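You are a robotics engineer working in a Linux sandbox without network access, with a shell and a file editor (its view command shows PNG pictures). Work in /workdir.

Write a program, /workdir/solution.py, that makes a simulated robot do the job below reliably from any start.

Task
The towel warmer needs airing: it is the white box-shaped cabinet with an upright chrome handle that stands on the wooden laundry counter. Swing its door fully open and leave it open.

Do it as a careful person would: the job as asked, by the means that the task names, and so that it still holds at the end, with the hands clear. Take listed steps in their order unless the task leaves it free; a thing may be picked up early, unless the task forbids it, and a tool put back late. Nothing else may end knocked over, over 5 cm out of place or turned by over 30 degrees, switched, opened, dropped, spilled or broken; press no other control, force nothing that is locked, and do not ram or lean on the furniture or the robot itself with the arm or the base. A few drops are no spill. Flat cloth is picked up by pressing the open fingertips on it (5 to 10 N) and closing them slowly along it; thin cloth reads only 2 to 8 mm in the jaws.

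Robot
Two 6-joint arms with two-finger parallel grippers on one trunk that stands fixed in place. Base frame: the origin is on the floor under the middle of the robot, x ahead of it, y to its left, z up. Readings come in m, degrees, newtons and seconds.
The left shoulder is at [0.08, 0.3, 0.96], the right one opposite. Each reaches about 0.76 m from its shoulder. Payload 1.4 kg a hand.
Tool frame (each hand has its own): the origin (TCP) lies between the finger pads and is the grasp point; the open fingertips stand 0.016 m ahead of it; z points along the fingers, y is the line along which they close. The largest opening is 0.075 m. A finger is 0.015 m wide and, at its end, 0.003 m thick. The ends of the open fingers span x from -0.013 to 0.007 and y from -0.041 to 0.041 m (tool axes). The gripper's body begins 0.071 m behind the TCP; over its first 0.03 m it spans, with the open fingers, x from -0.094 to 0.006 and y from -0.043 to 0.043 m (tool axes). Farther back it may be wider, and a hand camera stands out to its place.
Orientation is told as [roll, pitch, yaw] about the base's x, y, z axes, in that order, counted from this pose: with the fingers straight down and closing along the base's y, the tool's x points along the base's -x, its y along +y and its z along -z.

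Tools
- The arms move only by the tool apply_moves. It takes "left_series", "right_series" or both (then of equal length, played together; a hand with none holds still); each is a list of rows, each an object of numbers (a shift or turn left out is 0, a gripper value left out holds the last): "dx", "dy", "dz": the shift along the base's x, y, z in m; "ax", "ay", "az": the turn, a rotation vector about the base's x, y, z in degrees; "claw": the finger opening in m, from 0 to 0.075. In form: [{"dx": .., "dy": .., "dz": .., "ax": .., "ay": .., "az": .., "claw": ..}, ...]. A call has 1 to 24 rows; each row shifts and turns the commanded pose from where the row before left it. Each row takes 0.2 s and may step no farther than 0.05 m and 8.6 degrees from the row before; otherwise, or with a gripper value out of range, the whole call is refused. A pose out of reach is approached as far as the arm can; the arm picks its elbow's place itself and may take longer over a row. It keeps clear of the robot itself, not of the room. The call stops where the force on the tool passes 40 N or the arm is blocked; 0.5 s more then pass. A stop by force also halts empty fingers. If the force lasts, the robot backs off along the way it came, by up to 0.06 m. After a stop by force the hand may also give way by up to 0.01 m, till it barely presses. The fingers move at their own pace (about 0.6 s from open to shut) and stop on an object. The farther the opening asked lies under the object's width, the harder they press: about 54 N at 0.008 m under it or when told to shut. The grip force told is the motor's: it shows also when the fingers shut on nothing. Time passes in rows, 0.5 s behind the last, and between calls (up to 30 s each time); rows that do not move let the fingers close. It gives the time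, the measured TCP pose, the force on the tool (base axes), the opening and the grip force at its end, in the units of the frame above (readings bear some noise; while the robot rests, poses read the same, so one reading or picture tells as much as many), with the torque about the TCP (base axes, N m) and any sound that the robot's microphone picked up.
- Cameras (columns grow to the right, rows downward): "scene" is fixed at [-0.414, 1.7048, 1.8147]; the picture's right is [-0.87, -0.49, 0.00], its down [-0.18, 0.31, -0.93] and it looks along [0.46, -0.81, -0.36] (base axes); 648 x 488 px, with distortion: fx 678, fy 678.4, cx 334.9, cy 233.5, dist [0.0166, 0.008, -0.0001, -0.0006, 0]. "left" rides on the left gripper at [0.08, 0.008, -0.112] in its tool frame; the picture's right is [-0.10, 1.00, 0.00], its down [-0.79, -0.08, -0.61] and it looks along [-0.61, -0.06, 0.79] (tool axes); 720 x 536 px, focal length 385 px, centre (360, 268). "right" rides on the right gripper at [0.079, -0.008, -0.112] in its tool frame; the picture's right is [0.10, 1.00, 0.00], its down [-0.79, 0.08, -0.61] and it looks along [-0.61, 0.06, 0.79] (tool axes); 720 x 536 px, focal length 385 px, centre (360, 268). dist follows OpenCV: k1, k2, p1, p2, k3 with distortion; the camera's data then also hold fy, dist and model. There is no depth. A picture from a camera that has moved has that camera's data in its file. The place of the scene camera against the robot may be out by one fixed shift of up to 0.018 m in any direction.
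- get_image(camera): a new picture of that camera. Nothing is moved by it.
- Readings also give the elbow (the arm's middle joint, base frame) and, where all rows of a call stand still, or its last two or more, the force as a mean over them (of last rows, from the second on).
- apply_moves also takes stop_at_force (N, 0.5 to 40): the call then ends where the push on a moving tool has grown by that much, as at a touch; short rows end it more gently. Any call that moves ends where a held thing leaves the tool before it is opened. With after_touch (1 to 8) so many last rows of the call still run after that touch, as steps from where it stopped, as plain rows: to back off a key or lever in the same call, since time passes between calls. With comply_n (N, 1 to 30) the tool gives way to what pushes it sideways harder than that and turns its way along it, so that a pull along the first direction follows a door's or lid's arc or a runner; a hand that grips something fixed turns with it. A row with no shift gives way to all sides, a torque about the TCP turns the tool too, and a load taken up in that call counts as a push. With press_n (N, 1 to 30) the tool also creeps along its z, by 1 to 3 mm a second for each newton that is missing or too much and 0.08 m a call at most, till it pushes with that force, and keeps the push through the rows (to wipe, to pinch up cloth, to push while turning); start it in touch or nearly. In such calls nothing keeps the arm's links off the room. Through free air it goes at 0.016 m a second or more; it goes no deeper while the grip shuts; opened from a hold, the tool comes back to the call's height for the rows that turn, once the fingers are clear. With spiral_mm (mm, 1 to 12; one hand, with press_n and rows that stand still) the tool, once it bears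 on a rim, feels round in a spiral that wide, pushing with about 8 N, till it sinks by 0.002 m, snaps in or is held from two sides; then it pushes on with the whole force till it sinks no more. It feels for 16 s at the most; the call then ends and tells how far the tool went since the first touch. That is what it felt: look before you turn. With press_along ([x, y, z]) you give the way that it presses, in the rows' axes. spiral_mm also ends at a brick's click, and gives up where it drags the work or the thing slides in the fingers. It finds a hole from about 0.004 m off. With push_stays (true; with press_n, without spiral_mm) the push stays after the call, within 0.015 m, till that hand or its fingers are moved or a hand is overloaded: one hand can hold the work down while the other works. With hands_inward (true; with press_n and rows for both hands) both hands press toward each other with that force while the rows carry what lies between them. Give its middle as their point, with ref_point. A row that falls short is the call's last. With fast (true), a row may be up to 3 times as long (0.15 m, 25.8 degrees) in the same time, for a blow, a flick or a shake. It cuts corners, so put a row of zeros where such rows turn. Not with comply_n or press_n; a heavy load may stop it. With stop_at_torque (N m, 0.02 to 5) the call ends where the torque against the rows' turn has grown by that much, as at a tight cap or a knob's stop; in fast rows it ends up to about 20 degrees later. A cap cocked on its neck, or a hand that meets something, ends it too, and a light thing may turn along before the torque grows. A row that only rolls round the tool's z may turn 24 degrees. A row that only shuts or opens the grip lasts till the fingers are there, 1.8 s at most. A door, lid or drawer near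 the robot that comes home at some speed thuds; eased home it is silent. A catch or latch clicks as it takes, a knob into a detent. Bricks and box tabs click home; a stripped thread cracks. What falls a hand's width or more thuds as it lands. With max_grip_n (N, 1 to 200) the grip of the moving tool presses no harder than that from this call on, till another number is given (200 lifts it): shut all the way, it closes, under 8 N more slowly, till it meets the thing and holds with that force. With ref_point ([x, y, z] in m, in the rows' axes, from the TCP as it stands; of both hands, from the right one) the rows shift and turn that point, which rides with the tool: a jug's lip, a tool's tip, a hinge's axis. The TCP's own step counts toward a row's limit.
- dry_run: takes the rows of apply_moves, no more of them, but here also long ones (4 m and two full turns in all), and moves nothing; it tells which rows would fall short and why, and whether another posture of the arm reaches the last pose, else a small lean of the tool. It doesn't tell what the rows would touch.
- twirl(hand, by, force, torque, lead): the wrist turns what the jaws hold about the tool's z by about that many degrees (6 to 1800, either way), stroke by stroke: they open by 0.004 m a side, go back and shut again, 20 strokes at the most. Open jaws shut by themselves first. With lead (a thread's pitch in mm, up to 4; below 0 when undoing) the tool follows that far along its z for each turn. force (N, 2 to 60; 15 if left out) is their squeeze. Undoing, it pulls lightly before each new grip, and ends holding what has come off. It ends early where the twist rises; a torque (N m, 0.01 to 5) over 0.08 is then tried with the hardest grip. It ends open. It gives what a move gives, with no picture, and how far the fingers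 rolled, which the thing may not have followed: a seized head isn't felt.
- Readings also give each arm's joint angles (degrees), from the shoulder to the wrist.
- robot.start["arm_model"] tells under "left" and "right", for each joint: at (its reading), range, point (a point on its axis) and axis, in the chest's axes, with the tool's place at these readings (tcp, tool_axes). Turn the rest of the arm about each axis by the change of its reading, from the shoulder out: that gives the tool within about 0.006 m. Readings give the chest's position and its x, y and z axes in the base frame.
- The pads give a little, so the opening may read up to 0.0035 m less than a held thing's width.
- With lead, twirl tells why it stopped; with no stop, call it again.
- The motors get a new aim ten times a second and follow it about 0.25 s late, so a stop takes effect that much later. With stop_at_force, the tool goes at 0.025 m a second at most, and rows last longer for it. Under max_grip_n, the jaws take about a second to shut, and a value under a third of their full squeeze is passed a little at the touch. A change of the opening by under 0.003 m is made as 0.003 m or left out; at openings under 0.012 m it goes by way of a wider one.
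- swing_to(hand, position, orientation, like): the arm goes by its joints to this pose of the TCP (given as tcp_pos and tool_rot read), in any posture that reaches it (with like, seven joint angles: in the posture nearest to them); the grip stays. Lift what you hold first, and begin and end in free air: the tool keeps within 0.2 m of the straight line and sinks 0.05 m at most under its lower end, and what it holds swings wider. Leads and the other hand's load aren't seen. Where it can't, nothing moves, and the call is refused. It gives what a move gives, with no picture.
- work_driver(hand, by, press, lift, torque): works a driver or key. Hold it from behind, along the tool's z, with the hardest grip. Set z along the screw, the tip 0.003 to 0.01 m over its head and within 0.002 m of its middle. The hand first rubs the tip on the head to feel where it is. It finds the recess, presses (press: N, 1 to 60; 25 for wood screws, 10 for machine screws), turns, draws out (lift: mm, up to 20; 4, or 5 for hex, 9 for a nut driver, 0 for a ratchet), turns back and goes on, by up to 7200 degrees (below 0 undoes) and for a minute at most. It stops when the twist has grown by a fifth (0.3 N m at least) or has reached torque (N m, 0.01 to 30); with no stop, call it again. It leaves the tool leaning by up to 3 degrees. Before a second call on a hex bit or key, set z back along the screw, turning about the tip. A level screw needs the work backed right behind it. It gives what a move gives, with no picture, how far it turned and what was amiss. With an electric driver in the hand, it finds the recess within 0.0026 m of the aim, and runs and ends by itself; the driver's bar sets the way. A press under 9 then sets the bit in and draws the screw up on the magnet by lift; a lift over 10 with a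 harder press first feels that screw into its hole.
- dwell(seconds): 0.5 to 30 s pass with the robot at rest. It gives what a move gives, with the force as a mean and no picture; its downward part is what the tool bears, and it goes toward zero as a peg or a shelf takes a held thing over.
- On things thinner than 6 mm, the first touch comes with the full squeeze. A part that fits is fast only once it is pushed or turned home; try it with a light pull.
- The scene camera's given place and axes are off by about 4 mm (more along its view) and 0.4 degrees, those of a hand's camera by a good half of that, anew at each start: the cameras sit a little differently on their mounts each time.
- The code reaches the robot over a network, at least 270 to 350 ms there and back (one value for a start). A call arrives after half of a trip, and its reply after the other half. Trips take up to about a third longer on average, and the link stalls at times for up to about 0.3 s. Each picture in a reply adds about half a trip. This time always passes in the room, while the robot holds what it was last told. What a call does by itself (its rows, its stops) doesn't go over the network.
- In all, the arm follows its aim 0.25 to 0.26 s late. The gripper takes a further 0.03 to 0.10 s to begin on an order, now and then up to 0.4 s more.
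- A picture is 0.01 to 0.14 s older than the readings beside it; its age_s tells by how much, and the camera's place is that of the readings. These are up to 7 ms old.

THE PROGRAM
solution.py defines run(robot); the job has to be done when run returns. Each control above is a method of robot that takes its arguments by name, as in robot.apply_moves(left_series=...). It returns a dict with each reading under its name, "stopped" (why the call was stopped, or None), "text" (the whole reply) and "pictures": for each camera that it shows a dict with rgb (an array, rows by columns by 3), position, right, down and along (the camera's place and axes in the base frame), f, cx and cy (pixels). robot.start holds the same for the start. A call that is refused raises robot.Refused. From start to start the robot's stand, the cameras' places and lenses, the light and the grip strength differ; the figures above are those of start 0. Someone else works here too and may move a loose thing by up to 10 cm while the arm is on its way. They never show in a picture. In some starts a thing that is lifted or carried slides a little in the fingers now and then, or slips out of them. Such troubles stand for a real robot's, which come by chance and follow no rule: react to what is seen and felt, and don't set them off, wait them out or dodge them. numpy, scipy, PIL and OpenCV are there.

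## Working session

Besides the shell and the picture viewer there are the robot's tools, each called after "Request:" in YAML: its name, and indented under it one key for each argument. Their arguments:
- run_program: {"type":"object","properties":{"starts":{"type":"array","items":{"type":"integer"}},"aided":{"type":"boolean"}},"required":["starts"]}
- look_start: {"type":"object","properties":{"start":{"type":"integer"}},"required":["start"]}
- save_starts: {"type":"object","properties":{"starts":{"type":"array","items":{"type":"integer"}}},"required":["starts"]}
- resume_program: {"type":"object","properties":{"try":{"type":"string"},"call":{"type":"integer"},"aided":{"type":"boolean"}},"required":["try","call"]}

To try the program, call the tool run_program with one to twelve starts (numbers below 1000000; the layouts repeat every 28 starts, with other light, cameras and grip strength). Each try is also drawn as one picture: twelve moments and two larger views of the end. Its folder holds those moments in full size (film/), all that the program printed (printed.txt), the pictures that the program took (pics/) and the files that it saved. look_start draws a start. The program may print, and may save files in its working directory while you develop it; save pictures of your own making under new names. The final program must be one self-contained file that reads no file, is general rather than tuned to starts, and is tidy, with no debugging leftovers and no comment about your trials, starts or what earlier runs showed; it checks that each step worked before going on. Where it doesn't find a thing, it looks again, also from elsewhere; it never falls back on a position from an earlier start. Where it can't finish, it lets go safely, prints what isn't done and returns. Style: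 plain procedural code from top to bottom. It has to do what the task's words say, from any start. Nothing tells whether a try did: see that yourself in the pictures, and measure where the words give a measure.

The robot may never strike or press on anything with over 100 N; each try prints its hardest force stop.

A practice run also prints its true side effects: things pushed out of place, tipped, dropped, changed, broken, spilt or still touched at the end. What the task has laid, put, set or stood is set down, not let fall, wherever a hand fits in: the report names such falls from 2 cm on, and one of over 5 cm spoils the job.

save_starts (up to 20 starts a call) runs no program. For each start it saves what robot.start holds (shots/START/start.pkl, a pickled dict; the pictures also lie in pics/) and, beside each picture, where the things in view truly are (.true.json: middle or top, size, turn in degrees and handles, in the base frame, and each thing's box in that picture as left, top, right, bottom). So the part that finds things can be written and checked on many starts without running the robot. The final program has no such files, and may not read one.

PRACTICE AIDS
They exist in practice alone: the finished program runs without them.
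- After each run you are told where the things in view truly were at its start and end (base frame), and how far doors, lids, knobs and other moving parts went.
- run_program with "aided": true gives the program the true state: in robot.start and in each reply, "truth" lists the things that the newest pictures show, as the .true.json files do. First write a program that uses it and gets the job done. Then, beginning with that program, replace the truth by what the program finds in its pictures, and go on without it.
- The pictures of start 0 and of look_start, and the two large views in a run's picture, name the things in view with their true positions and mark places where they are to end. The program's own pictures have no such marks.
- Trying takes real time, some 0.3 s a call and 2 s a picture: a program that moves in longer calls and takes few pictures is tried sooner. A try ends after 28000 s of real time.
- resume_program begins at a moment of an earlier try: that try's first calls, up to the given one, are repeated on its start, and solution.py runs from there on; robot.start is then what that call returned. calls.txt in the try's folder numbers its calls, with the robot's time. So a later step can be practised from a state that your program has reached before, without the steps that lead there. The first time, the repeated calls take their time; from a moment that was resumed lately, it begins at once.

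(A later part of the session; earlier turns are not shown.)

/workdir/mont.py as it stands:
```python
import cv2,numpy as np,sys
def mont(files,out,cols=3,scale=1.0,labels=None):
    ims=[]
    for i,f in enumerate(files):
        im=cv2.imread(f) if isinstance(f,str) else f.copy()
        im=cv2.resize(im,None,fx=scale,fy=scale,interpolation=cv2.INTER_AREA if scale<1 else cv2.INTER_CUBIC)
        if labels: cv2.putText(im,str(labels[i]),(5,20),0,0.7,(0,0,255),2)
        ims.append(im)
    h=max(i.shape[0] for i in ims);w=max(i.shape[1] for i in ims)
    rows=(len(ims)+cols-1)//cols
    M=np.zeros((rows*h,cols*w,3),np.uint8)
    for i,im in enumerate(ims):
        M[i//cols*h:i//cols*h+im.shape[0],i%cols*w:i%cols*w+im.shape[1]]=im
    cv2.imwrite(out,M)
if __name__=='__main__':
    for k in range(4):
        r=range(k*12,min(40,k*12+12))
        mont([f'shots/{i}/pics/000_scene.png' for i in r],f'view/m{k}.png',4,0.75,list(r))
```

View /workdir/view/m0.png

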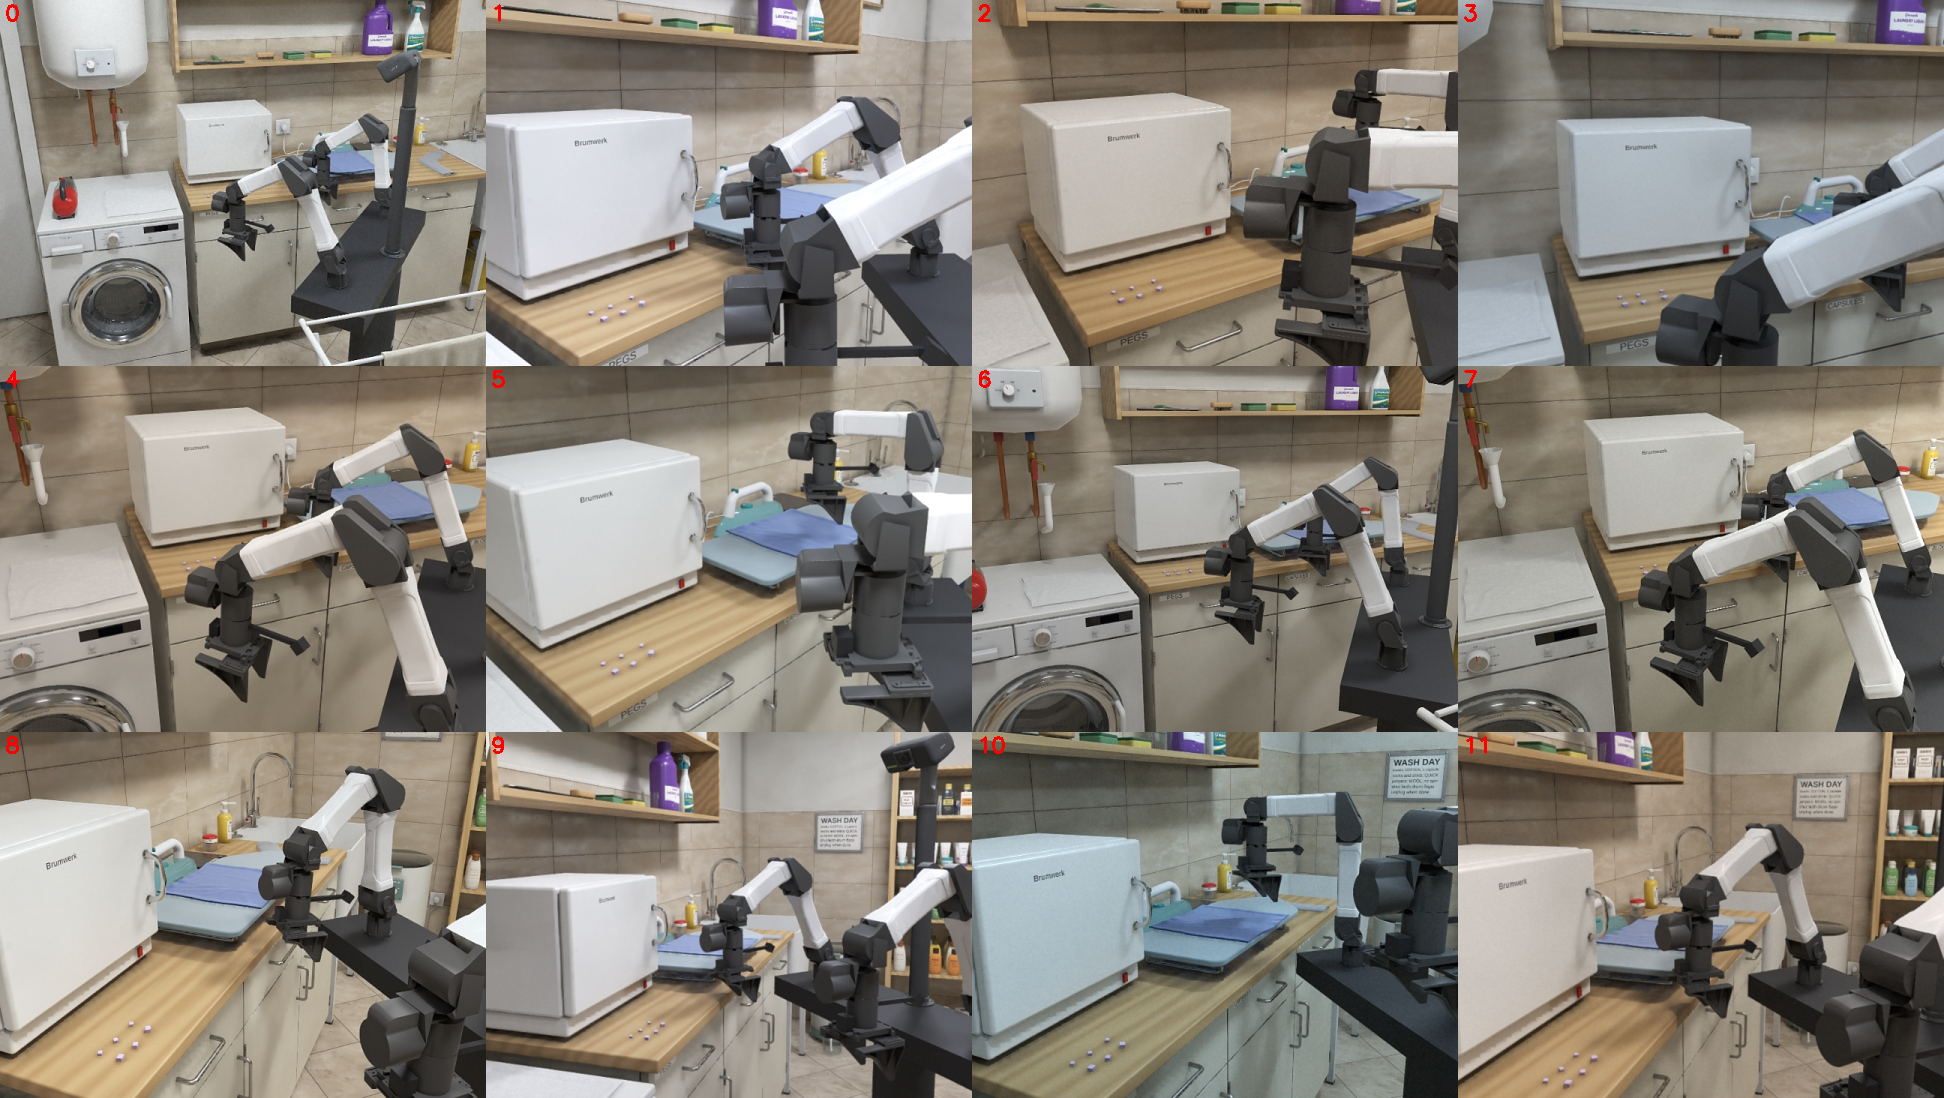

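View /workdir/view/m1.png

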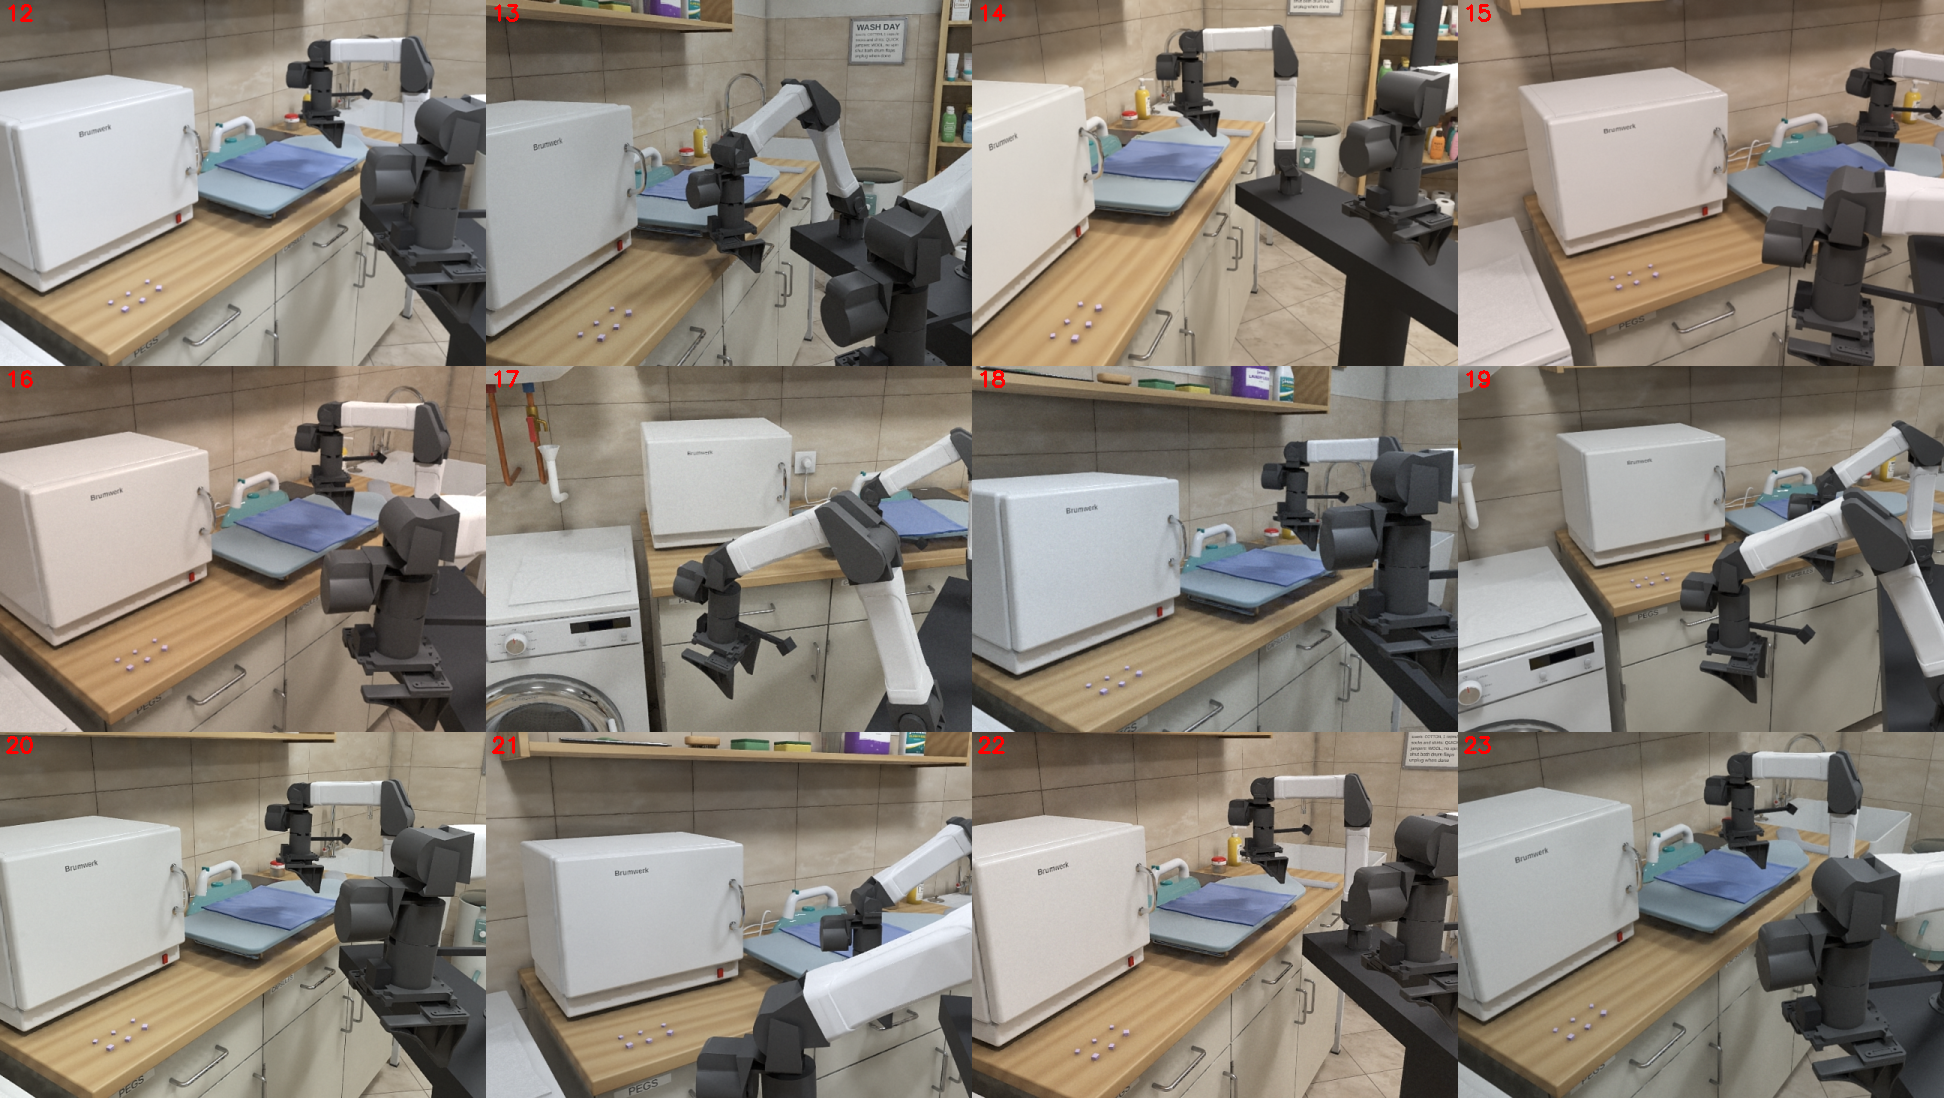

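```bash
cd /workdir; python3 - <<'E'
import cv2
from mont import mont
a=cv2.imread('shots/1/pics/000_scene.png')[120:420,0:320]
b=cv2.imread('shots/9/pics/000_scene.png')[140:440,0:320]
c=cv2.imread('shots/21/pics/000_scene.png')[100:400,60:380]
d=cv2.imread('shots/14/pics/000_scene.png')[100:400,0:320]
mont([a,b,c,d],'view/z.png',2,2.6)
import pickle
for i in range(28):
    s=pickle.load(open(f'shots/{i}/start.pkl','rb'))
    print(i,s['left_tcp_pos'],s['left_tool_rot'],s['right_tcp_pos'],s['right_tool_rot'],s['right_joint angles'],s['pictures']['right']['f'])
E
cat shots/1/pics/000_scene.true.json; echo; cat shots/2/pics/000_scene.true.json
```

```text
0 [0.3974, 0.3005, 0.886] [-0.4, -0.2, 0.0] [0.3074, -0.2996, 0.8846] [0.3, -0.5, 0.2] [0.0, 7.9, 0.0, 118.3, 53.3, 89.7, -0.2] 384.9
1 [0.3979, 0.2995, 0.8856] [0.4, -0.3, -0.6] [0.3883, -0.2219, 0.8849] [0.5, -0.2, -0.1] [11.7, 26.3, 0.0, 93.8, 59.5, 89.6, 11.7] 384.9
2 [0.3058, 0.3014, 1.0329] [0.0, 0.0, 0.0] [0.2379, -0.4612, 1.0341] [0.0, -0.3, -0.3] [-36.2, 1.4, 0.0, 90.8, 87.6, 89.8, -35.9] 384.9
3 [0.3965, 0.3003, 0.8864] [-0.5, 0.1, -0.1] [0.3069, -0.3011, 0.8847] [0.0, -0.4, 0.1] [-0.2, 7.8, 0.0, 118.3, 53.4, 90.0, -0.4] 384.9
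4 [0.3965, 0.3, 0.8868] [0.4, 0.1, -0.5] [0.3865, -0.2217, 0.885] [-0.4, 0.0, 0.5] [12.2, 26.3, 0.0, 93.8, 59.9, 90.4, 11.7] 384.9
5 [0.306, 0.298, 1.0318] [-0.3, -0.2, -0.6] [0.2384, -0.4623, 1.0334] [0.0, -0.2, 0.3] [-36.2, 1.6, 0.0, 90.7, 87.5, 89.9, -36.4] 384.9
6 [0.394, 0.3027, 0.889] [0.3, 0.7, 0.0] [0.3074, -0.3026, 0.8846] [-0.4, -0.4, -0.1] [-0.3, 7.9, 0.0, 118.3, 53.4, 90.4, -0.2] 384.9
7 [0.3973, 0.2997, 0.8859] [0.5, -0.1, -0.5] [0.3879, -0.2211, 0.8849] [-0.4, -0.3, 0.6] [12.2, 26.4, 0.0, 93.8, 59.6, 90.4, 11.6] 384.9
8 [0.3965, 0.301, 0.8853] [0.3, 0.1, -0.3] [0.2966, -0.2447, 0.8843] [-0.6, 0.4, 0.7] [11.5, 7.7, 0.0, 118.7, 54.1, 90.5, 10.8] 384.9
9 [0.3952, 0.2982, 0.8865] [0.0, 0.4, -0.6] [0.3882, -0.2218, 0.8851] [0.4, -0.2, -0.1] [11.7, 26.3, 0.0, 93.8, 59.6, 89.6, 11.8] 384.9
10 [0.306, 0.3001, 1.0321] [0.4, -0.1, -0.6] [0.238, -0.462, 1.0331] [0.2, -0.1, 0.3] [-36.2, 1.6, 0.0, 90.8, 87.6, 89.8, -36.5] 384.9
11 [0.3967, 0.2977, 0.8853] [-0.3, 0.1, -0.5] [0.385, -0.2223, 0.8851] [0.3, 0.7, 0.0] [11.7, 26.4, 0.0, 93.8, 60.4, 89.6, 11.7] 384.9
12 [0.3033, 0.3002, 1.0304] [-0.4, 0.7, 0.0] [0.2384, -0.4622, 1.0333] [0.1, -0.2, 0.3] [-36.2, 1.6, 0.0, 90.8, 87.5, 89.8, -36.4] 384.9
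13 [0.399, 0.3004, 0.886] [0.6, -0.4, -0.6] [0.3891, -0.2234, 0.8855] [-0.3, -0.5, 0.0] [11.7, 26.3, 0.0, 93.7, 59.5, 90.4, 11.7] 384.9
14 [0.3056, 0.3, 1.0322] [0.4, 0.0, -0.6] [0.2379, -0.462, 1.0332] [0.1, -0.1, 0.4] [-36.2, 1.6, 0.0, 90.8, 87.6, 89.8, -36.6] 384.9
15 [0.3053, 0.299, 1.0326] [0.1, 0.0, -0.6] [0.238, -0.4613, 1.033] [0.3, 0.0, 0.2] [-36.2, 1.6, 0.0, 90.8, 87.7, 89.8, -36.4] 384.9
16 [0.306, 0.3001, 1.0328] [-0.5, -0.2, 0.0] [0.2376, -0.4634, 1.0346] [-0.5, -0.2, -0.2] [-36.2, 1.4, 0.0, 90.8, 87.4, 90.3, -36.0] 384.9
17 [0.3957, 0.3025, 0.8898] [0.3, 0.5, -0.1] [0.3, -0.2438, 0.8842] [0.4, -0.3, 0.0] [11.0, 7.6, 0.0, 118.7, 53.3, 89.7, 11.0] 384.9
18 [0.3096, 0.3002, 1.0325] [0.4, -1.0, -0.6] [0.238, -0.4618, 1.0329] [0.3, 0.0, 0.1] [-36.2, 1.7, 0.0, 90.8, 87.6, 89.7, -36.4] 384.9
19 [0.3979, 0.2974, 0.8852] [-0.3, -0.2, -0.6] [0.297, -0.247, 0.8844] [-0.4, 0.4, -0.1] [10.9, 7.8, 0.0, 118.7, 54.1, 90.4, 11.0] 384.9
20 [0.3031, 0.2998, 1.0316] [0.3, 0.9, -0.6] [0.2381, -0.4617, 1.0331] [0.2, -0.1, 0.3] [-36.2, 1.6, 0.0, 90.8, 87.6, 89.8, -36.4] 384.9
21 [0.3996, 0.301, 0.8855] [-0.4, -0.6, 0.0] [0.3016, -0.2447, 0.8846] [0.2, -0.6, -0.1] [10.9, 7.6, 0.0, 118.6, 53.1, 89.9, 11.0] 384.9
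22 [0.3059, 0.3025, 1.0338] [0.4, -0.3, 0.1] [0.2379, -0.4634, 1.0345] [-0.5, -0.3, -0.1] [-36.2, 1.4, 0.0, 90.7, 87.3, 90.3, -36.1] 384.9
23 [0.3108, 0.3021, 1.0333] [0.3, -1.5, 0.0] [0.2375, -0.4632, 1.0346] [-0.5, -0.2, -0.3] [-36.2, 1.4, 0.0, 90.7, 87.4, 90.3, -36.0] 384.9
24 [0.3054, 0.2984, 1.0316] [-0.3, 0.0, -0.4] [0.2379, -0.4624, 1.0329] [0.1, 0.0, 0.2] [-36.2, 1.6, 0.0, 90.8, 87.6, 89.9, -36.4] 384.9
25 [0.397, 0.2999, 0.8865] [0.3, -0.1, -0.6] [0.3007, -0.2458, 0.8848] [-0.2, -0.5, 0.1] [11.0, 7.6, 0.0, 118.6, 53.3, 90.3, 10.9] 384.9
26 [0.3053, 0.3004, 1.0333] [0.5, 0.0, -0.5] [0.2363, -0.4631, 1.0342] [-0.6, 0.2, -0.4] [-36.2, 1.4, 0.0, 90.8, 87.6, 90.6, -35.9] 384.9
27 [0.3972, 0.3026, 0.8853] [0.4, -0.1, -0.1] [0.3001, -0.246, 0.8847] [-0.3, -0.3, 0.0] [11.0, 7.6, 0.0, 118.7, 53.4, 90.4, 11.0] 384.9
{"time_s": 0.0, "things": [{"name": "towel warmer door", "centre": [0.747, -0.253, 1.079], "handles": [[0.585, -0.338, 1.08]], "moves": "turns", "axis": [0.0, 0.0, -1.0], "pivot": [0.885, -0.095, 1.05], "now": 0.0, "shut_open": [0.0, 110.0], "box": [31, 153, 283, 371]}, {"name": "towel warmer switch", "centre": [0.642, -0.359, 0.914], "handles": [[0.643, -0.354, 0.914]], "moves": "turns", "axis": [0.0, 0.0, -1.0], "pivot": [0.643, -0.36, 0.914], "now": -7.0, "shut_open": [-7.0, 7.0], "box": [244, 320, 252, 334]}, {"name": "bath salt crystal", "centre": [0.683, -0.111, 0.884], "size": [0.012, 0.01, 0.007], "yaw": 82.0, "tilt": 0, "foot_top_z": [0.88, 0.887], "box": [204, 401, 212, 409]}, {"name": "bath salt crystal", "centre": [0.706, -0.139, 0.883], "size": [0.009, 0.007, 0.006], "yaw": 84.0, "tilt": 0, "foot_top_z": [0.88, 0.886], "box": [191, 394, 197, 400]}, {"name": "bath salt crystal", "centre": [0.712, -0.075, 0.883], "size": [0.01, 0.009, 0.007], "yaw":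 68.0, "tilt": 0, "foot_top_z": [0.88, 0.887], "box": [178, 413, 188, 421]}, {"name": "pegs drawer", "centre": [0.717, -0.272, 0.744], "handles": [[0.566, -0.121, 0.773]], "moves": "slides", "axis": [-0.71, 0.71, 0.0], "now": 0.0, "shut_open": [0.0, 0.37], "box": [138, 407, 376, 491]}, {"name": "bath salt crystal", "centre": [0.74, -0.102, 0.883], "size": [0.009, 0.007, 0.005], "yaw": 96.0, "tilt": 0, "foot_top_z": [0.88, 0.885], "box": [163, 406, 169, 412]}, {"name": "bath salt crystal", "centre": [0.741, -0.051, 0.884], "size": [0.012, 0.01, 0.007], "yaw": 55.0, "tilt": 0, "foot_top_z": [0.88, 0.887], "box": [152, 421, 163, 430]}, {"name": "blue flannel", "centre": [0.326, -0.621, 0.948], "corners": [[0.33, -0.41, 0.949], [0.115, -0.622, 0.949], [0.323, -0.843, 0.948], [0.538, -0.631, 0.95]], "top_z": 0.951, "own_corners": [[0.323, -0.843, 0.948], [0.538, -0.631, 0.95], [0.33, -0.41, 0.949], [0.115, -0.622, 0.949]], "lies_open": 1.0, "box": [305, 250, 468, 292]}, {"name": "bath salt crystal", "centre": [0.769, -0.077, 0.883], "size": [0.009, 0.007, 0.005], "yaw": 74.0, "tilt": 0, "foot_top_z": [0.88, 0.885], "box": [137, 415, 144, 421]}, {"name": "table ironing board", "centre": [0.296, -0.652, 0.912], "size": [0.704, 0.3, 0.068], "yaw": -135.0, "tilt": 0, "foot_top_z": [0.877, 0.946], "box": [277, 244, 505, 328]}, {"name": "capsules drawer", "centre": [0.363, -0.625, 0.744], "handles": [[0.213, -0.474, 0.773]], "moves": "slides", "axis": [-0.71, 0.71, 0.0], "now": 0.0, "shut_open": [0.0, 0.37], "box": [382, 350, 506, 452]}]}
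{"time_s": 0.0, "things": [{"name": "towel warmer door", "centre": [0.747, -0.183, 1.079], "handles": [[0.585, -0.267, 1.08]], "moves": "turns", "axis": [0.0, 0.0, -1.0], "pivot": [0.885, -0.025, 1.05], "now": 0.0, "shut_open": [0.0, 110.0], "box": [103, 143, 347, 340]}, {"name": "blue flannel", "centre": [0.326, -0.55, 0.948], "corners": [[0.33, -0.339, 0.949], [0.115, -0.551, 0.949], [0.323, -0.772, 0.948], [0.538, -0.56, 0.95]], "top_z": 0.951, "own_corners": [[0.323, -0.772, 0.948], [0.538, -0.56, 0.95], [0.33, -0.339, 0.949], [0.115, -0.551, 0.949]], "lies_open": 1.0, "box": [440, 250, 598, 289]}, {"name": "table ironing board", "centre": [0.296, -0.581, 0.912], "size": [0.704, 0.3, 0.068], "yaw": -135.0, "tilt": 0, "foot_top_z": [0.877, 0.946], "box": [344, 251, 627, 330]}, {"name": "capsules drawer", "centre": [0.363, -0.554, 0.744], "handles": [[0.213, -0.404, 0.773]], "moves": "slides", "axis": [-0.71, 0.71, 0.0], "now": 0.0, "shut_open": [0.0, 0.37], "box": [430, 312, 615, 432]}, {"name": "iron heat dial", "centre": [0.47, -0.774, 0.959], "handles": [[0.47, -0.774, 0.96]], "moves": "turns", "axis": [0.0, 0.0, -1.0], "pivot": [0.47, -0.774, 0.954], "now": 0.0, "shut_open": [0.0, 270.0], "box": [424, 217, 441, 225]}, {"name": "iron", "centre": [0.481, -0.764, 0.956], "size": [0.28, 0.115, 0.151], "yaw": -135.0, "tilt": 0, "foot_top_z": [0.88, 1.031], "handles": [[0.474, -0.771, 1.009]], "box": [396, 192, 450, 237]}]}
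```

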